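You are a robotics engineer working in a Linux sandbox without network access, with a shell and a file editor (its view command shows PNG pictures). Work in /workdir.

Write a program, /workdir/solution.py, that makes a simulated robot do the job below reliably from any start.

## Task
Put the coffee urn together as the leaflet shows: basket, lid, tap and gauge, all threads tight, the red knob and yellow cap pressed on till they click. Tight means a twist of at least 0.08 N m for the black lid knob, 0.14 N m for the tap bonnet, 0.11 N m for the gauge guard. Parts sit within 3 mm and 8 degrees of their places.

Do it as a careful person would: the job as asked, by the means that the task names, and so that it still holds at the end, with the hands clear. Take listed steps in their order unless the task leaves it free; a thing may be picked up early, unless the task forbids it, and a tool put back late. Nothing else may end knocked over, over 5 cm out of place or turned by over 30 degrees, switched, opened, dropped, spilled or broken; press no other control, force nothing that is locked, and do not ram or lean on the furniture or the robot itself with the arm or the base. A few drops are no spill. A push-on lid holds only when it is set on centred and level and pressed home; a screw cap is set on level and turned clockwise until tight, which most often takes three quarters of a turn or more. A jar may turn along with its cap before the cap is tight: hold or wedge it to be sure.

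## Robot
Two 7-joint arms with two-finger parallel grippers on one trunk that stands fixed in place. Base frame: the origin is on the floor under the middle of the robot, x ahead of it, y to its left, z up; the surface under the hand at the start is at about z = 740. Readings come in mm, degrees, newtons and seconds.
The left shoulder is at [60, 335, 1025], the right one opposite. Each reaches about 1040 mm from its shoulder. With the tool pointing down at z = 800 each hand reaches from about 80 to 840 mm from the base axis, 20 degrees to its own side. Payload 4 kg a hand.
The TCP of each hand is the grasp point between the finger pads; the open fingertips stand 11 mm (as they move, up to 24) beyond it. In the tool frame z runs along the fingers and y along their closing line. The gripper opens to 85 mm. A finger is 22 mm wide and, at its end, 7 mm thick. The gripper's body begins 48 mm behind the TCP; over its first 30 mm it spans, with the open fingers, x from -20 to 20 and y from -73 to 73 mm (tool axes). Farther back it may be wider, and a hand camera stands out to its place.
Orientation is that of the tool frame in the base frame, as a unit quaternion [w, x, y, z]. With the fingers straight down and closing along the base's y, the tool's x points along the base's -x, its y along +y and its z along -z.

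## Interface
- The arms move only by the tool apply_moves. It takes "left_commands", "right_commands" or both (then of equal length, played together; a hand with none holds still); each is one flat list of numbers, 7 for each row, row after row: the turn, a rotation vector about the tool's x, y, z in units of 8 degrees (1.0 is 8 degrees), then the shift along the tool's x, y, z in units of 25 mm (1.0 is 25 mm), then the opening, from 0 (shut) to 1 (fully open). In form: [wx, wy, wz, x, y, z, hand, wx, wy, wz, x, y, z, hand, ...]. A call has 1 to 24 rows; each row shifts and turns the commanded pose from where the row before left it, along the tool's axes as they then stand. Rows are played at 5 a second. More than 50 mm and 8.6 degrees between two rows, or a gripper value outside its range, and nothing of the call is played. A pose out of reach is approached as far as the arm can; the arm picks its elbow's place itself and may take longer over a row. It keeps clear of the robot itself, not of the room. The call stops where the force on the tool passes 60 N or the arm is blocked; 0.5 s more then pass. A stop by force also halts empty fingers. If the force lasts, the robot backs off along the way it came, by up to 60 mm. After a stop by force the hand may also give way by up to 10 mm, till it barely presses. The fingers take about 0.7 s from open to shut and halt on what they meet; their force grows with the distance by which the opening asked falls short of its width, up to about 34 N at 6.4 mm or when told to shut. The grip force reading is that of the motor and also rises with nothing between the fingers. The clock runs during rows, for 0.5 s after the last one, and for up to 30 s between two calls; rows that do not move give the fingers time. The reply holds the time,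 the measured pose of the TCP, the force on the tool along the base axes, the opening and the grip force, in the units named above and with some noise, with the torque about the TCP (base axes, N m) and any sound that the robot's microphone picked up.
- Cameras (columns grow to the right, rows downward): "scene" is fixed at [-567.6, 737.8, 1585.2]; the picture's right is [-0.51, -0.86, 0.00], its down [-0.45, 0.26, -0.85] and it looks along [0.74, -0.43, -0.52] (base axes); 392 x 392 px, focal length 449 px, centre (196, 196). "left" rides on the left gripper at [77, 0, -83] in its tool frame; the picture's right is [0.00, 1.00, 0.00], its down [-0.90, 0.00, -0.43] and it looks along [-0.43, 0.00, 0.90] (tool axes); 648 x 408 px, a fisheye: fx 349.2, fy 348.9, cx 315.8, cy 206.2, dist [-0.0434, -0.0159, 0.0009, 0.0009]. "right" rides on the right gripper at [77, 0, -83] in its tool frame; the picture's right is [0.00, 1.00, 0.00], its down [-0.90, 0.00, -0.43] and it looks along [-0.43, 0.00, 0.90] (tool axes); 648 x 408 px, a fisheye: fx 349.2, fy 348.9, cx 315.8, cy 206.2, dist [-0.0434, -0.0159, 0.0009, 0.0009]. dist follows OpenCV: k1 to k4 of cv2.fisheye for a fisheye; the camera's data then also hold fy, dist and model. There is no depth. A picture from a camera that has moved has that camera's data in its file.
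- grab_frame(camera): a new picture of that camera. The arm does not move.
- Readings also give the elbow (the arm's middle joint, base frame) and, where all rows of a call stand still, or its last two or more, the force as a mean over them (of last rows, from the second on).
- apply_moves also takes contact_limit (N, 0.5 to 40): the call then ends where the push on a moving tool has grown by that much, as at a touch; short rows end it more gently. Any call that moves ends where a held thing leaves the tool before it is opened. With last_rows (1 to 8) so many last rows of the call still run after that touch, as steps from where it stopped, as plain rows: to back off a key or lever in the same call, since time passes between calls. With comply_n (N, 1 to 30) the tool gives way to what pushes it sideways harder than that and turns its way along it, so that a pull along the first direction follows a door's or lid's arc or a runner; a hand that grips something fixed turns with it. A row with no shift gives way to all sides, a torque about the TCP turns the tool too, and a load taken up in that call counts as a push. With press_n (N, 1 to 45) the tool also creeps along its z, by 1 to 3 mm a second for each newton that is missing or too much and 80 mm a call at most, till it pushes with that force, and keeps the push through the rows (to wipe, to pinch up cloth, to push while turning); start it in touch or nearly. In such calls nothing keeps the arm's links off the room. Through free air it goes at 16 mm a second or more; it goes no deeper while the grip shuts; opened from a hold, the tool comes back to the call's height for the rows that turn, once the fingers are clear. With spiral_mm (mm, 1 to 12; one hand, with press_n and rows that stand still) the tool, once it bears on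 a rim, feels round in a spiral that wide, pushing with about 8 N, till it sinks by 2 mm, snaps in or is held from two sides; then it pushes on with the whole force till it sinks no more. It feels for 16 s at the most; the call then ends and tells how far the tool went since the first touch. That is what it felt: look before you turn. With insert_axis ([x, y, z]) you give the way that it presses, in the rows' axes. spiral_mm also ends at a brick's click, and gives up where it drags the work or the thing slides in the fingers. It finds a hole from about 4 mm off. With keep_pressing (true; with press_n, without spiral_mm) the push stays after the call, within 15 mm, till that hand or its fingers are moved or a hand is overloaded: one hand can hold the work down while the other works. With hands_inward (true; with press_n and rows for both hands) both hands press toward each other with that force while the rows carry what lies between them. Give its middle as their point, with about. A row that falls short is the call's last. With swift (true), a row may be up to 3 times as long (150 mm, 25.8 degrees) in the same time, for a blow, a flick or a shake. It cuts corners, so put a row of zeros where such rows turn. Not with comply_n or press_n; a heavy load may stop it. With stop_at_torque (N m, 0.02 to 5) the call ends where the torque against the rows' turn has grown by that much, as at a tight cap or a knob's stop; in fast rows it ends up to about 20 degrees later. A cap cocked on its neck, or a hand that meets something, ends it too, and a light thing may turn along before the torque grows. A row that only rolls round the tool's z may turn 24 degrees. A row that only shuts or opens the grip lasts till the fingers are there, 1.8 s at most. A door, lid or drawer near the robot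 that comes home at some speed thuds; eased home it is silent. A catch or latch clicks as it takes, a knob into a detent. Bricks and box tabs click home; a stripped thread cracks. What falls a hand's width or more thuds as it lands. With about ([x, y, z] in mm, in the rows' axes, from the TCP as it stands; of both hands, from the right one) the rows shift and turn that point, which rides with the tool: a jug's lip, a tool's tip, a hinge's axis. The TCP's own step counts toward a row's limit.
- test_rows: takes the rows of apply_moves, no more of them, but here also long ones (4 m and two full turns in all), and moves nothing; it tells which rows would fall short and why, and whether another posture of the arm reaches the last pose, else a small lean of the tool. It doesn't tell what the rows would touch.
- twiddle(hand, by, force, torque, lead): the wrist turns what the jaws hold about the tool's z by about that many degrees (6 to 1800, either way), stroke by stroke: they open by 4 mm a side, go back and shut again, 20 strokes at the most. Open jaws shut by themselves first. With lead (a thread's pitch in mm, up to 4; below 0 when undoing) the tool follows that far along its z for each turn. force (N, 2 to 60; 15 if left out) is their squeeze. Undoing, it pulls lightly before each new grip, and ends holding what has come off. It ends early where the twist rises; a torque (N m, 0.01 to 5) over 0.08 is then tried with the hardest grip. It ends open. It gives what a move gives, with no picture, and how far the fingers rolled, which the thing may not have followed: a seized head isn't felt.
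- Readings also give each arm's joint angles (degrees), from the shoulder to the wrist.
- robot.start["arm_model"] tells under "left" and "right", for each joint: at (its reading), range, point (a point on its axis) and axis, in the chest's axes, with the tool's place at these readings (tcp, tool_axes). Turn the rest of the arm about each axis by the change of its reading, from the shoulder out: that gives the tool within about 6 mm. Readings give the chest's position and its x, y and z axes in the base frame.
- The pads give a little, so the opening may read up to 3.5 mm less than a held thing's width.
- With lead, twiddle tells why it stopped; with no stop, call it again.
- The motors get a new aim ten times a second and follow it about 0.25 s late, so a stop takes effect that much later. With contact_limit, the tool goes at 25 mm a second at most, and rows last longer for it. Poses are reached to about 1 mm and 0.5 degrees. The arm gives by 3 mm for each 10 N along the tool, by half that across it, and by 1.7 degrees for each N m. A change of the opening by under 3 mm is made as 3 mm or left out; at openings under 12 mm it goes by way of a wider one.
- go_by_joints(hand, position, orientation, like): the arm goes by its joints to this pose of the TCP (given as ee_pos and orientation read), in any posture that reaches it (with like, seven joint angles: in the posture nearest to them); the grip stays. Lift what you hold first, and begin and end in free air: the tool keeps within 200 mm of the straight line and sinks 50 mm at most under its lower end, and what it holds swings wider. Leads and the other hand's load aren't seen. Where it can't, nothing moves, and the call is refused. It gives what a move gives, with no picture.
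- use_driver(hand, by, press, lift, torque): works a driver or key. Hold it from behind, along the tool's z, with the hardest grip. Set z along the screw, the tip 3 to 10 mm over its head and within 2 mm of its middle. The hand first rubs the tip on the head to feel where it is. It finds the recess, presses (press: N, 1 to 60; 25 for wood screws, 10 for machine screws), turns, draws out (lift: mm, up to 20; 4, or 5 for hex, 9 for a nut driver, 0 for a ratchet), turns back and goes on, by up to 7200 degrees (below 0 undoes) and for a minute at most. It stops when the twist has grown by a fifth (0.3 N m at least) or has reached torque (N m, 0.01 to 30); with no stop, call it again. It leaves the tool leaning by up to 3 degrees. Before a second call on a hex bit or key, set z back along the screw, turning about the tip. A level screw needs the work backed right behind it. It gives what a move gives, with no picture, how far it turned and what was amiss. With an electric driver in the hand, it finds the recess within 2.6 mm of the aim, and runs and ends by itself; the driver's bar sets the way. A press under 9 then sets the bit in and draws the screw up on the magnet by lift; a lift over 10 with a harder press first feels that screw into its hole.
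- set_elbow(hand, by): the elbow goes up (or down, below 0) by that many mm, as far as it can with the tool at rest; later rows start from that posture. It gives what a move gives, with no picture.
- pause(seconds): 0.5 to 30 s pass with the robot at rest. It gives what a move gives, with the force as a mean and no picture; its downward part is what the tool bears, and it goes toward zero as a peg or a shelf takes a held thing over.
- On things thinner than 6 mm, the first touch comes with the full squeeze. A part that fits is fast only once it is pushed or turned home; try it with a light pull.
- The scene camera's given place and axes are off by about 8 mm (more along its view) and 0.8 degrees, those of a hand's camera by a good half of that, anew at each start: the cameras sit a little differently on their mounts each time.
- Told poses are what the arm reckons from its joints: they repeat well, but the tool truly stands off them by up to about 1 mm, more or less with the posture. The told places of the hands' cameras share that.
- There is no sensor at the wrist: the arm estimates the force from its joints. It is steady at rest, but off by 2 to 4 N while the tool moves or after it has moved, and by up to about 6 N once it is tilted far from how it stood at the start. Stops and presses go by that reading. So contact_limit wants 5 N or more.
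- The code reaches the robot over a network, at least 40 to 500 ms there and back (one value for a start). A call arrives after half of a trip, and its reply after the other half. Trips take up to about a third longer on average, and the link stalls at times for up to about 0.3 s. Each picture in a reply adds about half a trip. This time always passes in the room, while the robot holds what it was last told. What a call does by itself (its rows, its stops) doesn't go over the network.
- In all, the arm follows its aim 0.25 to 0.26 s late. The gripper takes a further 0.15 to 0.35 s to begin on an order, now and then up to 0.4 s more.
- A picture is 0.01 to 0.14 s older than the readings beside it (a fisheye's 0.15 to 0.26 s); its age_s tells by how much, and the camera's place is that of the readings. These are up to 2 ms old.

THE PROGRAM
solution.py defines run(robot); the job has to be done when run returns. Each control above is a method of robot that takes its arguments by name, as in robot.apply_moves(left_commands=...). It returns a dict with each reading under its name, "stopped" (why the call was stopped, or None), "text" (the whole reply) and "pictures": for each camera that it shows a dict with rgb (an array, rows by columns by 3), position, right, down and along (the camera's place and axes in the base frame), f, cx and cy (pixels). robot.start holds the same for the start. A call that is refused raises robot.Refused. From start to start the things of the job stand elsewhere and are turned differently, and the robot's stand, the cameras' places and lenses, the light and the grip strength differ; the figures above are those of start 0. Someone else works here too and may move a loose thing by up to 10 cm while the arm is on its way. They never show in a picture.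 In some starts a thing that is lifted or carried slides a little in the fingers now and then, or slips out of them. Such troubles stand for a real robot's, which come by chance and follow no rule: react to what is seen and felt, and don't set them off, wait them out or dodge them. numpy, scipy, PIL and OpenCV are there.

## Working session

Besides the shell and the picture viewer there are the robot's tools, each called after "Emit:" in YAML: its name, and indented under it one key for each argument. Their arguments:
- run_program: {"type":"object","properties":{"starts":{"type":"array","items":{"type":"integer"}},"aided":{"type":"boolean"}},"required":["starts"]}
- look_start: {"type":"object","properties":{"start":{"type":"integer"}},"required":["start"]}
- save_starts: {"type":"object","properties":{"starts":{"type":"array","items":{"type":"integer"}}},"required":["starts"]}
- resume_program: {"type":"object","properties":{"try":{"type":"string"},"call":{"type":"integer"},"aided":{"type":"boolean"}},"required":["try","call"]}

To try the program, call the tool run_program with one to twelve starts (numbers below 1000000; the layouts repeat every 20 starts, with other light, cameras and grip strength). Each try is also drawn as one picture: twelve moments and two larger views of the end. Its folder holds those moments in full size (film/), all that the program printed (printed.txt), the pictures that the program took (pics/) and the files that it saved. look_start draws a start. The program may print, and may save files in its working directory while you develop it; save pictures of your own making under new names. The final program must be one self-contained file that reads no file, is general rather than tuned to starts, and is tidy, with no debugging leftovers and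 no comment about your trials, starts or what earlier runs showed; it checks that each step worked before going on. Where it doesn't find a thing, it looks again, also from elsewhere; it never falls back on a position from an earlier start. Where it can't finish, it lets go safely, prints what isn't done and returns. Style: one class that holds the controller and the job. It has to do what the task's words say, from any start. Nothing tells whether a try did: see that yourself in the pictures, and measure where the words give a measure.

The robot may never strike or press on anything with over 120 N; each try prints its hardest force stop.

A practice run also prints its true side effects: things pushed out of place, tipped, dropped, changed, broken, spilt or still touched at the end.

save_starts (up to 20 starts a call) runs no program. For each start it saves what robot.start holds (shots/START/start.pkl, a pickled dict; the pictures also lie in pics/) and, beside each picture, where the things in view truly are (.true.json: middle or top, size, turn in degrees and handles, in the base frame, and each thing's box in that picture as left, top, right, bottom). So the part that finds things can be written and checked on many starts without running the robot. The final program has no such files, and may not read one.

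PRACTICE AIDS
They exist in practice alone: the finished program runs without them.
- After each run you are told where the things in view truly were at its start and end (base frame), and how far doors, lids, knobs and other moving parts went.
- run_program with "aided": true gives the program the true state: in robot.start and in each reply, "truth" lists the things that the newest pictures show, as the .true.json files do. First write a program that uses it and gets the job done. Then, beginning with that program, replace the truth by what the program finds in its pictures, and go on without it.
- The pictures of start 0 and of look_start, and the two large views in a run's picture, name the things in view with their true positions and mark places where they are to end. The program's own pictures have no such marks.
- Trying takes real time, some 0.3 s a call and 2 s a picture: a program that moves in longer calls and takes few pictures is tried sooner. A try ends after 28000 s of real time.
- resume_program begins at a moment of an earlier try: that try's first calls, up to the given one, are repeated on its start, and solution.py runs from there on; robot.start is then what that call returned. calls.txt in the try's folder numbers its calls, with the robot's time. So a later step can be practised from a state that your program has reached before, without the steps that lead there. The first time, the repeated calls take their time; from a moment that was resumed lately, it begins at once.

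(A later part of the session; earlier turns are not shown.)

```bash
cd /workdir; cat src/p0_head* src/p1_parts*
```

```text
"""Assembles the coffee urn as its leaflet shows.

Lengths are in mm, angles in degrees, forces in N. A heading is the direction, in the base frame, in
which a tool's x axis (the side of its camera) points.
"""
from dataclasses import dataclass
from types import SimpleNamespace

import cv2
import numpy as np
from scipy.optimize import least_squares, minimize
from scipy.spatial.transform import Rotation

HANDS = ("left", "right")
OTHER = {"left": "right", "right": "left"}
UP = np.array([0.0, 0.0, 1.0])
TABLE = 740.0
TRAY, TRAY_RIM = 745.0, 752.0

SHOULDER = {"left": np.array([60.0, 335.0, 1025.0]), "right": np.array([60.0, -335.0, 1025.0])}
UPPER_ARM, FOREARM, WRIST = 420.8, 314.4, 309.5
SIDE = {"left": 1.0, "right": -1.0}
REACH = 720.0
FULL_OPENING = 85.0
CRUISE = 890.0

CAMERA_PLACE = np.array([76.8, 0.0, -82.5])
CAMERA_AXES = np.array([[0.0, -0.90259, -0.43051], [1.0, 0.0, 0.0], [0.0, -0.43051, 0.90259]])


class Setback(Exception):
    """Something did not go as planned; the step may be tried again."""


class Unfinished(Exception):
    """The job cannot go on."""


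def vec(*values):
    return np.array(values, float)


def unit(v):
    return v / (np.linalg.norm(v, axis=-1, keepdims=True) + 1e-12)


def toward(angle):
    return vec(np.cos(np.radians(angle)), np.sin(np.radians(angle)), 0.0)


def bearing(v):
    return float(np.degrees(np.arctan2(v[1], v[0])))


def wrap(angle, period=360.0):
    return (angle + period / 2) % period - period / 2


def at_height(point, z):
    return vec(point[0], point[1], z)


def apart(a, b):
    return float(np.hypot(a[0] - b[0], a[1] - b[1]))


def turned(rotvec):
    return Rotation.from_rotvec(rotvec, degrees=True).as_matrix()


def rotvec_of(matrix):
    return Rotation.from_matrix(matrix).as_rotvec(degrees=True)


def swing(a, b):
    """The shortest rotation that takes direction a to direction b, as a rotation vector."""
    axis = np.cross(a, b)
    return unit(axis) * np.degrees(np.arctan2(np.linalg.norm(axis), np.dot(a, b)))


def facing(heading, pitch=0.0):
    """Tool axes with the fingers down, pitched away from the camera's side."""
    x = toward(heading)
    return np.column_stack([x, np.cross(-UP, x), -UP]) @ turned([0.0, -pitch, 0.0])


def fingertip(opening):
    """How far the fingertips stand beyond the TCP."""
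    return float(np.sqrt(57.5 ** 2 - (opening / 2 - 5.7) ** 2) - 33.4)


# -------------------------------------------------------------------- the parts

SECTION_SCALE = 4
# Hue, its spread and the least saturation of the plain colours.
HUES = {"red": (7, 11, 0.28), "orange": (26, 9, 0.31), "yellow": (51, 15, 0.31), "blue": (218, 18, 0.16)}


def circle(count):
    angle = np.linspace(0, 2 * np.pi, count, endpoint=False)
    return np.column_stack([np.cos(angle), np.sin(angle), 0 * angle])


@dataclass(eq=False)
class Shape:
    """A turned shape. Its profile is (radius, height) pairs up the outside, over the top and down the
    inside; rings are the indices of those that show as edges."""
    name: str
    colour: str
    profile: list
    rings: tuple
    shown_from: float = -1.0
    reversible: bool = False

    def __post_init__(self):
        self.profile = profile = np.array(self.profile, float)
        self.radius, self.height = profile.max(0)
        self.spacing = self.radius / 12 + 0.6
        section = np.zeros((int(self.height * SECTION_SCALE) + 2, int(self.radius * SECTION_SCALE) + 2), np.uint8)
        cv2.fillPoly(section, [np.round(profile * SECTION_SCALE).astype(np.int32)], 1)
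        self.section = cv2.erode(section, np.ones((3, 3), np.uint8)) > 0
        rings = [(circle(int(2 * np.pi * r / self.spacing) + 4), r, z) for r, z in profile[list(self.rings)]]
        self.ring_points = np.concatenate([c * r + UP * z for c, r, z in rings])
        self.ring_tangents = np.concatenate([np.cross(UP, c) for c, _, _ in rings])
        bands = [a + (b - a) * t for a, b in zip(profile, profile[1:]) for t in (0.3, 0.7)]
        self.skin = np.concatenate([circle(int(5 + 9 * r / self.radius)) * r + UP * z for r, z in bands])

    def lying(self):
        """The slope of the axis and the height of the middle when the shape lies on its side."""
        slopes = np.radians(np.arange(-40, 40, 0.5))
        heights = (np.outer(np.cos(slopes), self.profile[:, 0])
                   - np.outer(np.sin(slopes), self.profile[:, 1] - self.height / 2)).max(1)
        return slopes[heights.argmin()], heights.min()

    def slices(self, foot, axis):
        """The middles and radii of some cuts across the shape."""
        outside = self.profile[:self.profile[:, 1].argmax() + 1]
        cuts = [a + (b - a) * t for a, b in zip(outside, outside[1:])
                for t in np.linspace(1, 0, int(abs(b[1] - a[1]) / 15) + 1, endpoint=False)]
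        return [(foot + axis * z, r) for r, z in [outside[0], *cuts]]


PUMP = Shape("pump tube", "steel", [(0, 0), (25, 0), (25, 2), (5, 15), (5, 76), (10, 76), (10, 79), (5, 79), (5, 165),
                                    (3.3, 165), (3.3, 150), (0, 150)], (2, 6, 8, 9))
WIDE_SPRING = Shape("wide basket spring", "steel", [(7.7, 0), (9.5, 0), (9.5, 21.5), (7.7, 21.5), (7.7, 0)], (1, 2, 3),
                    reversible=True)
BASKET = Shape("coffee basket", "steel", [(6, 0), (58, 0), (58, 46), (60, 46), (60, 48), (57, 48), (57, 3), (8, 3),
                                          (8, 46), (6, 46)], (1, 4, 5, 6, 8, 9))
FILTER = Shape("mesh filter", "mirror", [(10, 0), (54, 0), (54, 3), (50, 3), (13, 3), (13, 22), (10, 22)],
               (1, 2, 3, 4, 5, 6))
SPREADER = Shape("water spreader", "steel", [(6, 0), (61, 0), (61, 2.5), (11, 2.5), (11, 16), (6, 16)], (2, 3, 4, 5))
LID = Shape("urn lid", "steel", [(0, 0), (70, 0), (70, 9), (78, 9), (78, 11.5), (70, 13), (12, 22), (12, 31), (3, 31),
                                 (3, 43), (0, 43)], (4, 6, 7, 9))
KNOB = Shape("black lid knob", "black", [(0, 0), (10, 0), (10, 12), (17, 16), (17, 25), (14, 28), (0, 28)], (1, 3, 4))
CUP = Shape("seat cup", "orange", [(0, 0), (9.2, 0), (9.2, 18), (5.3, 18), (5.3, 6), (0, 6)], (1, 2, 3))
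STEM = Shape("tap stem", "white", [(0, 0), (5, 0), (5, 12), (9, 12), (9, 15), (3, 15), (3, 62), (0, 62)], (3, 4, 6), 11)
NARROW_SPRING = Shape("narrow tap spring", "steel", [(5.2, 0), (6.8, 0), (6.8, 19.5), (5.2, 19.5), (5.2, 0)], (1, 2, 3),
                      reversible=True)
BONNET = Shape("tap bonnet", "black", [(14, 0), (17.5, 0), (17.5, 23), (4.5, 23), (4.5, 18), (14, 18)], (1, 2, 3))
RED_KNOB = Shape("red tap knob", "red", [(0, 0), (7, 0), (7, 14), (11, 19), (11, 28), (8.5, 31), (0, 31)], (1, 3, 4))
SEAL = Shape("gauge seal", "blue", [(3.2, 0), (7.2, 0), (7.2, 9), (3.2, 9)], (1, 2, 3), reversible=True)
GLASS = Shape("gauge tube", "steel", [(5, 0), (7, 0), (7, 124), (5, 124)], (1, 2, 3), 14, reversible=True)
GUARD = Shape("gauge guard", "steel", [(11, 0), (14.6, 0), (14.6, 15.5), (9.8, 15.5), (10.2, 131), (8, 131), (8, 9),
                                       (11, 9)], (1, 2, 4, 5))
CAP = Shape("gauge cap", "yellow", [(0, 0), (12.5, 0), (12.5, 16), (10.5, 19), (0, 19)], (1, 2))
TAP = Shape("tap", "mirror", [(0, 0), (13.5, 0), (13.5, 45), (11.5, 45), (10, 43.5), (10, 13), (0, 13)], (1, 2, 3, 4))
SOCKET = Shape("gauge socket", "mirror", [(0, 0), (11, 0), (11, 30), (9, 30), (8, 29), (8, 13), (0, 13)], (1, 2, 3, 4))
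URN = Shape("coffee urn body", "mirror", [(0, 0), (78, 0), (78, 30), (74, 30), (74, 212), (75.5, 212), (75.5, 215),
                                          (72.5, 215), (72.5, 50), (0, 50)], (1, 6, 7))
RIM = Shape("urn's rim", "mirror", [(72.5, 0), (75.5, 0), (75.5, 3), (72.5, 3)], (2, 3))
TOP_COILS = {spring: Shape("top coil", "steel", spring.profile * [1, 0.07] + [0, spring.height - 2], (2, 3))
             for spring in (WIDE_SPRING, NARROW_SPRING)}
HANDLE_REACH, HANDLE_HEIGHT = 99.0, 918.0

# Where the urn's fixtures stand: distance from its axis, angle from the tap's side, height of the foot.
SITES = {URN: (0.0, 0.0, TABLE), TAP: (133.0, 0.0, 799.0), SOCKET: (116.0, -47.0, 799.0)}

# The parts of each hand, those that are easiest to tell apart first.
PARTS = {"left": [FILTER, LID, BASKET, PUMP],
         "right": [SPREADER, CUP, RED_KNOB, CAP, SEAL, BONNET, KNOB, STEM, WIDE_SPRING, GLASS, GUARD, NARROW_SPRING]}
OFTEN_LYING = {GUARD, NARROW_SPRING}


@dataclass(eq=False)
class Step:
    """How one part is fitted. Heights are those of feet in the base frame, unless said otherwise."""
    part: Shape
    hand: str
    width: float            # where it is gripped
    tips: float             # height of the fingertips over its foot
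    site: Shape             # the fixture that it belongs to
    guide: Shape            # what it goes into or over
    release: float          # where it is let go
    seat: float             # where it ends
    shows: float            # how well a picture must agree for it to count as being there
    slack: float = 2.2      # how far above its release it may stop, being past all that it could catch on
    beyond: float = 3.0     # how far below its release it is aimed; less for what a push would bend or tilt
    squeeze: float = 85.0   # by how much the opening asked falls short of the width
    pitch: float = 0.0
    trust: float = 0.0      # within this distance, a picture past the held part only confirms the known place
    twist: float = 0.0      # at which a screwed part is left, in N m
    clicks: bool = False


STEPS = [
    Step(PUMP, "left", 10, 115, URN, RIM, 786, 786, 0.28, 8),
    Step(WIDE_SPRING, "right", 19, 8, URN, PUMP, 894, 865, 0.16, 20, beyond=0, squeeze=3),
    Step(BASKET, "left", 16, 23, URN, PUMP, 887, 887, 0.28, 20),
    Step(FILTER, "left", 26, 8, URN, BASKET, 890, 890, 0.46, 15),
    Step(SPREADER, "right", 22, 5, URN, BASKET, 935, 935, 0.52, 8),
    Step(LID, "left", 24, 24, URN, RIM, 946, 946, 0.42, 3, trust=7),
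    Step(KNOB, "right", 34, 12, URN, LID, 980, 977, 0.2, 4.5, twist=0.18),
    Step(CUP, "right", 18, 11, TAP, TAP, 833, 812, 0.15, 6, squeeze=5),
    Step(STEM, "right", 6, 40, TAP, TAP, 818, 818, 0.3, 5),
    Step(NARROW_SPRING, "right", 13.5, 9, TAP, TAP, 835, 833, 0.24, 5, squeeze=3.5),
    Step(BONNET, "right", 36, 8, TAP, TAP, 841, 835.5, 0.28, twist=0.25),
    Step(RED_KNOB, "right", 22, 13, TAP, BONNET, 869, 867.5, 0.2, 6, clicks=True),
    Step(SEAL, "right", 14.5, 4.5, SOCKET, SOCKET, 826.5, 812, 0.15, 1.7, beyond=0.5, squeeze=5.5, pitch=10),
    Step(GLASS, "right", 14, 95, SOCKET, SOCKET, 821, 821, 0.28, 4, squeeze=6),
    Step(GUARD, "right", 20.5, 115, SOCKET, GLASS, 827, 821.5, 0.28, trust=3.5, twist=0.2),
    Step(CAP, "right", 25, 7, SOCKET, GUARD, 948, 946, 0.2, trust=3.5, clicks=True),
]
SEATS = {step.part: step.seat for step in STEPS} | {fixture: site[2] for fixture, site in SITES.items()} | {RIM: 952.0}

# The urn is worked on at this distance ahead, with its tap on this side: both arms reach all of it there.
WORK_DISTANCE = 497.0
WORK_SIDE = -30.0

# The furniture, measured from the spreader's place on its tray. The bin and the tray's tall pegs are upright
# cylinders: x, y, top, radius.
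WALLS = {"left": 915.0, "right": 435.0}
TABLE_EDGE, SHELF_EDGE, SHELF_HEIGHT = -305.0, 150.0, 1345.0
LEAFLET_CORNER = vec(110, 230)
BIN = np.array([(124, -259, 820, 28), (129, -305, 820, 31), (129, -355, 820, 31), (129, -405, 820, 31),
                (175, -264, 820, 31), (230, -325, 820, 92)], float)
PEGS = np.array([(26, -111, 767, 11), (26, -171, 786, 7)], float)

THREAD_TURN = 1080.0
TIPPING = -55.0  # the pitch at which a part is taken that is to be tipped by a quarter turn
TALL = 100.0  # a part taller than this can also be taken leaning back, and stood up by a nearly level hand
LEANING = 25.0
ALL_ROUND = np.arange(-180.0, 180.0, 15.0)
```

```bash
cd /workdir; cat src/p2_vision*
```

```text
# -------------------------------------------------------------------- cameras

def view_of(picture, place, opening, mount):
    """A hand camera's picture with the tool's pose and the maps that the searches read."""
    u, _, vt = np.linalg.svd(np.column_stack([picture[key] for key in ("right", "down", "along")]))
    axes = u @ vt @ CAMERA_AXES.T
    view = SimpleNamespace(
        place=(place + np.array(picture["position"]) - axes @ CAMERA_PLACE) / 2, axes=axes, opening=opening,
        focal=vec(picture["f"], picture["fy"]), middle=vec(picture["cx"], picture["cy"]) - 0.5,
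        bend=np.array(picture["dist"]), maps={},
        image=cv2.GaussianBlur(np.asarray(picture["rgb"], np.float32), (0, 0), 0.7))
    mount_camera(view, mount)
    view.free = ~hand_mask(view)
    return view


def mount_camera(view, mount):
    """Places a view's camera; mount is its shift and turn, in the tool's axes, from where it is told."""
    view.eye = view.place + view.axes @ (CAMERA_PLACE + mount[:3])
    view.lens = view.axes @ turned(mount[3:]) @ CAMERA_AXES


def fisheye(view, angle):
    return angle * np.polyval([*view.bend[::-1], 1.0], angle * angle)


def project(view, points):
    q = (points - view.eye) @ view.lens
    off = np.hypot(q[..., 0], q[..., 1]) + 1e-9
    angle = np.minimum(np.arctan2(off, q[..., 2]), 1.4)
    return q[..., :2] * (fisheye(view, angle) / off)[..., None] * view.focal + view.middle


def sight(view, pixels):
    m = (np.asarray(pixels, float) - view.middle) / view.focal
    off = np.linalg.norm(m, axis=-1, keepdims=True) + 1e-9
    angle = off.copy()
    for _ in range(8):
        angle *= off / fisheye(view, angle)
    return np.concatenate([m * np.sin(angle) / off, np.cos(angle)], -1) @ view.lens.T


def on_level(view, pixels, z):
    rays = sight(view, pixels)
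    return view.eye + rays * (z - view.eye[2]) / np.minimum(rays[..., 2:], -0.05)


def at_pixels(image, pixels):
    """An image's values at pixels, zero outside it."""
    u, v = np.moveaxis(np.round(pixels).astype(int), -1, 0)
    within = (u >= 0) & (v >= 0) & (u < image.shape[1]) & (v < image.shape[0])
    values = image[np.where(within, v, 0), np.where(within, u, 0)]
    return values * within.reshape(within.shape + (1,) * (image.ndim - 2))


def fill_hull(mask, pixels):
    hull = cv2.convexHull(np.round(np.clip(pixels, -2000, 2000) * 8).astype(np.int32))
    cv2.fillConvexPoly(mask, hull, 1, shift=3)


def hand_mask(view):
    """The pixels that show the fingers, or lie beyond the lens."""
    mask = np.zeros(view.image.shape[:2], np.uint8)
    tip, gap = fingertip(view.opening), view.opening / 2
    links = [(10, [(gap, tip), (gap + 8, tip), (gap + 15, tip - 10), (gap, tip - 38), (gap + 17, tip - 38)]),
             (14, [(gap + 2, tip - 36), (gap + 17, tip - 33), (gap + 2, tip - 55), (gap + 32, tip - 44),
                   (gap + 34, tip - 58)]),
             (20, [(gap + 2, tip - 46), (gap + 15, tip - 44), (6, -70), (20, -80)]),
             (14, [(gap + 22, tip - 47), (gap + 33, tip - 47), (72, -75), (30, -80)])]
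    for half, section in links:
        corners = np.array([(x, y, z) for x in (-half, half) for y, z in section])
        corners = (corners[:, None] + corners[None]).reshape(-1, 3) / 2
        for side in (-1, 1):
            fill_hull(mask, project(view, view.place + (corners * [1, side, 1]) @ view.axes.T))
    rows, columns = np.indices(mask.shape)
    mask[np.hypot(columns - view.middle[0], rows - view.middle[1]) > 0.95 * view.focal[0]] = 1
    mask[[0, -1]] = mask[:, [0, -1]] = 1
    return cv2.dilate(mask, np.ones((5, 5), np.uint8)) > 0


def edge_map(view):
    """For each pixel, the doubled angle of the edge through it, as a vector of length 1 at clear edges."""
    image = np.sqrt(view.image + 8)
    gx, gy = (cv2.Sobel(image, cv2.CV_32F, dx, 1 - dx, scale=1 / 8) for dx in (1, 0))
    strength = (gx * gx + gy * gy).sum(2)
    floor = 0.02 + 4 * np.median(strength[view.free])
    return np.dstack([(gx * gx - gy * gy).sum(2), 2 * (gx * gy).sum(2)]) / (strength + floor)[..., None]


def detail_map(view):
    """For each pixel, a vector of length 1 where there is fine detail, and of length 0 on a bare floor."""
    image = np.sqrt(view.image + 8)
    fine = cv2.GaussianBlur(((image - cv2.GaussianBlur(image, (0, 0), 1.2)) ** 2).sum(2), (0, 0), 1.2) ** 1.5
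    return np.dstack([fine / (fine + (0.012 + 5 * np.median(fine[view.free]) ** (2 / 3)) ** 1.5), 0 * fine])


def blurred(view, kind, blur):
    """One of those two maps, blurred, and blank where the picture shows the hand."""
    if kind not in view.maps:
        view.maps[kind] = (kind(view) * view.free[..., None]).astype(np.float32)
    if (kind, blur) not in view.maps:
        view.maps[kind, blur] = cv2.GaussianBlur(view.maps[kind], (0, 0), blur)
    return view.maps[kind, blur]


def ramp(values, low, high):
    return np.clip((values - low) / (high - low), 0, 1)


def colour_map(view, colour):
    """How well each pixel fits a colour, from 0 to 1."""
    if colour not in view.maps:
        hue, saturation, value = cv2.split(cv2.cvtColor(view.image / 255, cv2.COLOR_RGB2HSV))
        green = ramp(abs(wrap(hue - 135)), 65, 45) * ramp(saturation, 0.1, 0.22)
        if colour in HUES:
            middle, spread, least = HUES[colour]
            fit = ramp(abs(wrap(hue - middle)), spread + 6, spread) * ramp(saturation, least, least + 0.14)
        else:
            tray = np.median(np.append(saturation[green > 0.9], 0.3))
            plain = (1 - green * ramp(saturation / tray, 0.65, 0.9)) * ramp(saturation, 0.6, 0.4)
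            light = value / np.percentile(value[view.free], 70)
            fit = {"green": green, "black": ramp(light, 0.8, 0.62), "white": plain * ramp(light, 0.5, 0.75),
                   "steel": 0.25 + 0.75 * cv2.dilate(plain * ramp(value, 0.08, 0.2), np.ones((3, 3))),
                   "mirror": np.ones_like(hue)}[colour]
        view.maps[colour] = (fit * view.free).astype(np.float32)
    return view.maps[colour]


def sample(image, pixels):
    """An image's values between pixels, zero outside it."""
    values = cv2.remap(image, pixels.reshape(1, -1, 2).astype(np.float32), None, cv2.INTER_LINEAR)
    return values.reshape(pixels.shape[:-1] + image.shape[2:])


# -------------------------------------------------------------------- turned shapes in a picture

FAINT, CLEAR = 0.2, 0.33
SLIDES = np.eye(6)[:2]
SHIFTS = np.diag([1.0, 1.0, 2.0, 0.0, 0.0, 0.0])[:3]


def frame_about(axis, toward_eye):
    """Axes with z along a shape's axis and x toward the eye."""
    across = toward_eye - (toward_eye @ axis) * axis + vec(1e-6, 2e-6, 3e-6)
    x = unit(across - (across @ axis) * axis)
    return np.column_stack([x, np.cross(axis, x), axis])


def unhidden(shape, points, eye):
    """Which points the shape itself leaves in sight; all is in the shape's own axes."""
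    steps = np.geomspace(0.8, 2 * shape.radius + shape.height, 40)[:, None, None]
    path = points + steps * unit(eye - points)
    cells = np.stack([np.hypot(path[..., 0], path[..., 1]), path[..., 2]], -1) * SECTION_SCALE
    covered = at_pixels(shape.section, cells).any(0)
    return ~covered & (points[:, 2] >= shape.shown_from)


def skin_of(shape, foot, axis, eye):
    """Points of a turned shape's surface that are in sight, as offsets from its foot."""
    frame = frame_about(axis, eye - foot)
    return shape.skin[unhidden(shape, shape.skin, (eye - foot) @ frame)] @ frame.T


def edges_of(shape, foot, axis, eye):
    """Points on the edges that a turned shape shows, as offsets from its foot, and their directions."""
    frame = frame_about(axis, eye - foot)
    eye = (eye - foot) @ frame
    points, tangents = [shape.ring_points], [shape.ring_tangents]
    for (r0, z0), (r1, z1) in zip(shape.profile, shape.profile[1:]):
        if z1 - z0 > 2.5:
            cosine = (r0 + (eye[2] - z0) * (r1 - r0) / (z1 - z0)) / (eye[0] + 1e-6)
            if abs(cosine) < 0.97:
                count = int((z1 - z0) / shape.spacing * eye[0] / np.linalg.norm(eye)) + 1
                share = (np.arange(count)[:, None] + 0.5) / count
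                for sine in vec(-1, 1) * np.sqrt(1 - cosine ** 2):
                    low, high = vec(r0 * cosine, r0 * sine, z0), vec(r1 * cosine, r1 * sine, z1)
                    points.append(low + share * (high - low))
                    tangents.append(unit(high - low) + 0 * share)
    points, tangents = np.concatenate(points), np.concatenate(tangents)
    shown = unhidden(shape, points, eye)
    return points[shown] @ frame.T, tangents[shown] @ frame.T


def outline(view, shape, foot, axis):
    """The pixels round a shape's outline, in turn."""
    round_about = circle(30) @ frame_about(axis, view.eye - foot).T
    rings = project(view, foot + shape.profile[:, :1, None] * round_about + shape.profile[:, 1:, None] * axis)
    corner = rings.min((0, 1)) - 1
    rings = 2 * (rings - corner)
    mask = np.zeros(rings.max((0, 1)).astype(int)[::-1] + 3, np.uint8)
    for low, high in zip(rings, rings[1:]):
        fill_hull(mask, np.concatenate([low, high]))
    return max(cv2.findContours(mask, cv2.RETR_EXTERNAL, cv2.CHAIN_APPROX_NONE)[0], key=len)[:, 0] / 2 + corner


def hide(view, shape, foot, axis):
    """Leaves out of a view what a shape covers."""
    pixels = np.round(outline(view, shape, foot, axis)).astype(np.int32)
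    mask = cv2.fillPoly(np.zeros(view.free.shape, np.uint8), [pixels], 1)
    covered = cv2.dilate(mask, np.ones((5, 5), np.uint8)) > 0
    for image in (view.free, *view.maps.values()):
        image[covered] = 0


def doubled(normals):
    u, v = normals.T
    return np.column_stack([u * u - v * v, 2 * u * v])


def edge_cue(view, shape, foot, axis):
    """A shape's edges as a cue: a map, layers of points (from the foot) at which it is read, the weights
    with which the layers add up, and the direction of the edge at each point."""
    points, tangents = edges_of(shape, foot, axis, view.eye)
    here, ahead = project(view, foot + np.stack([points, points + 0.2 * tangents]))
    normals = -doubled(unit(ahead - here))
    return edge_map, points[None], normals[None], normals


def outline_cue(view, shape, foot, axis):
    """Detail just inside a shape's outline and none just outside, as a cue."""
    pixels = outline(view, shape, foot, axis)
    normals = unit(np.roll(pixels, -4, 0) - np.roll(pixels, 4, 0))[::3, ::-1] * [-1, 1]
    layers = pixels[::3] + vec(0.5, 6.0)[:, None, None] * normals
    points = on_level(view, layers, middle_of(shape, foot, axis)[2]) - foot
    return detail_map, points, np.multiply.outer([1, -1], np.tile([1, 0], (len(normals), 1))), doubled(normals)


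def cue_for(axis):
    """Edges place a standing shape best; a lying one shows too many lines of its own."""
    return edge_cue if abs(axis[2]) > 0.9 else outline_cue


def balanced(fits, normals):
    """The mean fit of a cue's points, with half the weight on those whose direction fits worst."""
    main = unit(normals.sum(0))
    kinds = np.maximum(normals @ np.array([main, -main, [-main[1], main[0]], [main[1], -main[0]]]).T + 0.1, 0)
    return (fits.mean(-1) + (fits @ (kinds / (kinds.sum(0) + 1e-6))).min(-1)) / 2


def agreement(view, shape, foot, axis, blur=0.7, cue=edge_cue):
    """How well a picture bears a pose out (up to 1), and the share of the cue that it could show."""
    kind, points, weights, normals = cue(view, shape, foot, axis)
    pixels, skin = project(view, foot + points), project(view, foot + skin_of(shape, foot, axis, view.eye))
    seen, skin_seen = at_pixels(view.free, pixels).all(0), at_pixels(view.free, skin)
    if seen.sum() < 8 or not skin_seen.any():
        return 0.0, 0.0
    fit = balanced((sample(blurred(view, kind, blur), pixels) * weights).sum((0, 2))[seen], normals[seen])
    return float(fit * sample(colour_map(view, shape.colour), skin)[skin_seen].mean()), float(seen.mean())


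def refine(views, shape, foot, axis, freedom, blurs=(2.0, 0.7)):
    """Moves a pose, by the rows of freedom (a shift and a turn about the middle), to where it fits best."""
    freedom = np.array(freedom, float)
    for blur in blurs:
        half = axis * shape.height / 2
        cues = [(view, *cue_for(axis)(view, shape, foot, axis)) for view in views]

        def misfit(amounts):
            change = amounts @ freedom
            turn = turned(change[3:]).T
            total = 0.0
            for view, kind, points, weights, normals in cues:
                pixels = project(view, foot + half + change[:3] + (points - half) @ turn)
                total -= (sample(blurred(view, kind, blur), pixels) * weights).sum() / len(normals)
            return total

        simplex = np.vstack([np.zeros(len(freedom)), np.eye(len(freedom)) * blur])
        change = minimize(misfit, simplex[0], method="Nelder-Mead",
                          options={"initial_simplex": simplex, "xatol": 0.04 * blur, "fatol": 1.0}).x @ freedom
        axis = turned(change[3:]) @ axis
        foot = foot + half + change[:3] - axis * shape.height / 2
    return foot, axis


def scan(view, shape, level, axes, wanted, count):
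    """The likeliest poses of a shape whose middle is on a level, with one of the axes, where wanted(places)."""
    scale = view.focal[0] / max(view.eye[2] - level, 60.0)
    stride = int(np.clip(round(scale * shape.radius / 9), 1 if len(axes) == 1 else 2, 4))
    pad, tile, cue = 200, 54 if len(axes) == 1 else 108, cue_for(axes[0])
    image = blurred(view, edge_map if cue is edge_cue else detail_map, max(0.7 * stride, 1.0))
    image, colours = np.pad(image.view(np.complex64)[..., 0], pad), np.pad(colour_map(view, shape.colour), pad)
    found = []
    for top, left in np.ndindex(-(-view.free.shape[0] // tile), -(-view.free.shape[1] // tile)):
        grid = np.mgrid[left * tile:(left + 1) * tile:stride, top * tile:(top + 1) * tile:stride].T
        places = on_level(view, grid, level)
        keep = wanted(places) & at_pixels(view.free, grid)
        if not keep.any():
            continue
        rows, columns = np.nonzero(keep)
        row, column = int(rows.mean()), int(columns.mean())

        def values(source, offsets):
            """A map at offsets from each kept place, reckoned along one row and one column of the tile."""
            across, down = (project(view, line[:, None] + offsets) for line in (places[row], places[:, column]))
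            across, down = (np.round(p).astype(int) @ [1, source.shape[1]] for p in (across + pad, down - down[row]))
            return source.take(across[columns] + down[rows], mode="clip")

        best = []
        for axis in axes:
            half = axis * shape.height / 2
            foot = places[row, column] - half
            _, points, weights, normals = cue(view, shape, foot, axis)
            pick = np.linspace(0, len(normals) - 1, 70).astype(int)
            fits = sum((values(image, layer[pick] - half) * (weight[pick] @ [1, -1j]).astype(np.complex64)).real
                       for layer, weight in zip(points, weights))
            skin = skin_of(shape, foot, axis, view.eye)
            score = balanced(fits, normals[pick]) * values(colours, skin[::len(skin) // 16 + 1] - half).mean(1)
            best.append((score.max(), places[keep][score.argmax()] - half, axis))
        found += sorted(best, key=lambda entry: -entry[0])[:2]
    return [entry[1:] for entry in sorted(found, key=lambda entry: -entry[0])[:count]]


def support(views, shape, foot, axis):
    """How well the pictures together bear out that a loose part has a pose."""
    scores, shares = np.array([agreement(view, shape, foot, axis, cue=cue)
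                               for view in views for cue in (edge_cue, outline_cue)]).T
    coiled = shape in TOP_COILS and abs(axis[2]) < 0.9  # from the side, a spring's outline is broken up
    return float(scores @ shares ** 2 / max((shares ** 2).sum(), 1.6)) * (1.4 if coiled else 1.0)


def floor_at(views, shape, foot, axis):
    """The height of what a thing stands on: the green tray or the table."""
    green = []
    for view in views:
        pixels = project(view, foot + outline_cue(view, shape, foot, axis)[1][1])
        places = on_level(view, pixels, TRAY)
        beside = np.any([near(middle, radius + 25)(places) for middle, radius in shape.slices(foot, axis)], 0)
        green += list(sample(colour_map(view, "green"), pixels)[beside & at_pixels(view.free, pixels)])
    return TRAY if sum(green) > 0.35 * len(green) else TABLE


def roughness(view, points, unseen=1.0):
    """How much detail shows at points, from 0 on a bare floor to 1; unseen counts where they do not show."""
    pixels = project(view, points)
    detail = at_pixels(blurred(view, detail_map, 0.7), pixels)[..., 0]
    return np.where(at_pixels(view.free, pixels), ramp(detail, 0.2, 0.9), unseen)


def rim_gaps(view, middle):
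    """Tells how far places about a point are from the tray's rim."""
    corner, size = middle[:2] - 120, 240
    grid = np.meshgrid(*(corner[:, None] + np.arange(size)))
    pixels = project(view, np.dstack([*grid, np.full((size, size), TRAY_RIM)]))
    green = np.uint8(at_pixels(colour_map(view, "green"), pixels) > 0.4)
    green = cv2.morphologyEx(green, cv2.MORPH_OPEN, np.ones((7, 7)))
    tray = np.zeros_like(green)
    patches, _ = cv2.findContours(green, cv2.RETR_EXTERNAL, cv2.CHAIN_APPROX_SIMPLE)
    for patch in sorted(patches, key=cv2.contourArea)[-1:]:
        fill_hull(tray, patch)
    inward = cv2.distanceTransform(tray | ~at_pixels(view.free, pixels), cv2.DIST_L2, 5)
    gaps = cv2.distanceTransform(np.uint8((tray == 0) | (inward > 4)), cv2.DIST_L2, 5)
    return lambda places: at_pixels(gaps, np.clip(places[..., :2] - corner, 0, size - 1))


def freedom_of(axis):
    """The ways in which a thing may be shifted on its floor."""
    if abs(axis[2]) > 0.9:
        return SLIDES
    return [[*(2 * unit(at_height(axis, 0))), 0, 0, 0], [*unit(np.cross(UP, axis)), 0, 0, 0], [0, 0, 0, 0, 0, 1.5]]


def search(views, shape, wanted, toppled, count=3):
    """Poses of a loose part as (support, foot, axis), the best first."""
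    attitudes = [([UP], shape.height / 2, 1.0)]
    if toppled and shape.radius < 30:
        slope, height = shape.lying()
        turns = circle(max(int(shape.height / 2), 18))
        attitudes.append((turns * np.cos(slope) + UP * np.sin(slope), height, 1.0))
        if not shape.reversible:
            attitudes.append(([-UP], shape.height / 2, 0.85))
    found = []
    for axes, height, weight in attitudes:
        for view in views:
            poses = scan(view, shape, TRAY - 2 + height, axes, wanted, count)
            if len(axes) > 1:
                poses += [(foot + axis * shape.height * [1, 1, 0], axis * [-1, -1, 1]) for foot, axis in poses[:2]]
            for foot, axis in poses:
                middle = foot + axis * shape.height / 2
                middle = on_level(view, project(view, middle), floor_at([view], shape, foot, axis) + height)
                showing = [v for v in views if v is view or at_pixels(v.free, project(v, middle[None]))[0]]
                pose = refine(showing, shape, middle - axis * shape.height / 2, axis, freedom_of(axis))
                if wanted(middle_of(shape, *pose)[None])[0]:
                    found.append((weight * support(showing, shape, *pose), *pose))
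    best = []
    for entry in sorted(found, key=lambda entry: -entry[0]):
        if all(apart(middle_of(shape, *entry[1:]), middle_of(shape, *other[1:])) > 12 for other in best):
            best.append(entry)
    return best


def confirm(views, shape, foot, axis):
    """How well two pictures both bear out a pose, as (support, foot, axis). They may give it another height;
    what stands about as high as the table or the tray stands on that."""
    def rated(pose):
        low, high = sorted(support([view], shape, *pose) for view in views)
        return min((low + high) / 2, 1.5 * low) * (1.25 if shape is GUARD and abs(axis[2]) < 0.9 else 1.0), *pose

    level = rated(refine(views, shape, foot, axis, freedom_of(axis)))
    free = rated(refine(views, shape, foot, axis, [*freedom_of(axis), SHIFTS[2]], (3.0, 1.5, 0.7)))
    rise = free[1][2] - foot[2]
    if not (free[0] > 1.1 * level[0] and 3 < abs(rise) and -7 < rise < 15 and free[1][2] > TABLE - 2):
        return level
    if axis[2] > 0.9 and free[1][2] < TRAY + 4.2:
        floor = min(TABLE, TRAY, key=lambda z: abs(z - free[1][2]))
        return rated(refine(views, shape, at_height(free[1], floor), axis, SLIDES))
    return free


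def middle_of(shape, foot, axis):
    return foot + axis * shape.height / 2


def mount_from(views, mark, foot):
    """How a camera sits on its hand, from views of a flat part that stands near foot, at that height."""
    mount, face = np.zeros(6), UP * mark.profile[2, 1]
    for first in (True, False):
        pixels = []
        for view in views:
            mount_camera(view, mount)
            guesses = first and scan(view, mark, foot[2] + mark.height / 2, [UP], near(foot, 45), 1)
            seen, _ = refine([view], mark, guesses[0][0] if guesses else foot, UP, SHIFTS, (3.0, 1.5, 0.7))
            pixels.append(project(view, seen + face))

        def misfit(unknowns):
            for view in views:
                mount_camera(view, unknowns[:6])
            point = at_height(unknowns[6:], foot[2]) + face
            return np.concatenate([*(project(view, point) - pixel for view, pixel in zip(views, pixels)),
                                   unknowns[:6] * [0.02, 0.02, 0.02, 0.2, 0.2, 0.2]])

        fit = least_squares(misfit, [*mount, *foot[:2]], loss="soft_l1", f_scale=0.3)
        mount, foot = fit.x[:6], at_height(fit.x[6:], foot[2])
    print('calib', mount, foot, abs(fit.fun[:-6]).round(2))  # DEV
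    return mount, np.percentile(abs(fit.fun[:-6]), 75)


def near(place, distance):
    return lambda places: np.linalg.norm((places - place)[..., :2], axis=-1) < distance


def locate(view, shape, guess, distance):
    """The likeliest foot of an upright shape on the level of a guess and near it, as (support, foot)."""
    starts = scan(view, shape, guess[2] + shape.height / 2, [UP], near(guess, distance), 3)
    feet = [refine([view], shape, foot, UP, SLIDES, (2.5, 0.7))[0] for foot, _ in [(guess, UP), *starts]]
    scored = [(agreement(view, shape, foot, UP)[0], foot) for foot in feet]
    return max(scored, key=lambda entry: entry[0] - 0.1 * apart(entry[1], guess) / distance)


def handle_side(view, urn):
    """The direction, up to a half turn, in which the urn's black handles stand out."""
    shade = np.log(view.image.mean(2) + 10)

    def contrast(side):
        gains = []
        for turn in (0, 180):
            middle, along = at_height(urn + HANDLE_REACH * toward(side + turn), HANDLE_HEIGHT), toward(side + turn + 90)
            bar = middle + np.outer(np.arange(-27, 28, 3), along)
            on, beside = project(view, bar), project(view, bar + 9 * toward(side + turn))
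            seen = at_pixels(view.free, on) & at_pixels(view.free, beside)
            gains.append(np.clip(sample(shade, beside) - sample(shade, on), -0.6, 0.6) * seen)
        return np.mean(gains)

    return max(np.arange(0.0, 180.0, 1.0), key=contrast)


def fixtures_in(view, urn, side):
    """How well a picture shows the tap and the socket about a side of the urn, and at which side it does best."""
    def score(angle):
        return np.mean([agreement(view, fixture, fixture_foot(fixture, urn, angle), UP, 1.2)[0]
                        for fixture in (TAP, SOCKET)])

    return max((score(angle), wrap(angle)) for angle in side + np.arange(-8, 8.1, 0.5))


def fixture_foot(fixture, urn, tap_side):
    reach, turn, z = SITES[fixture]
    return at_height(urn + reach * toward(tap_side + turn), z)
```

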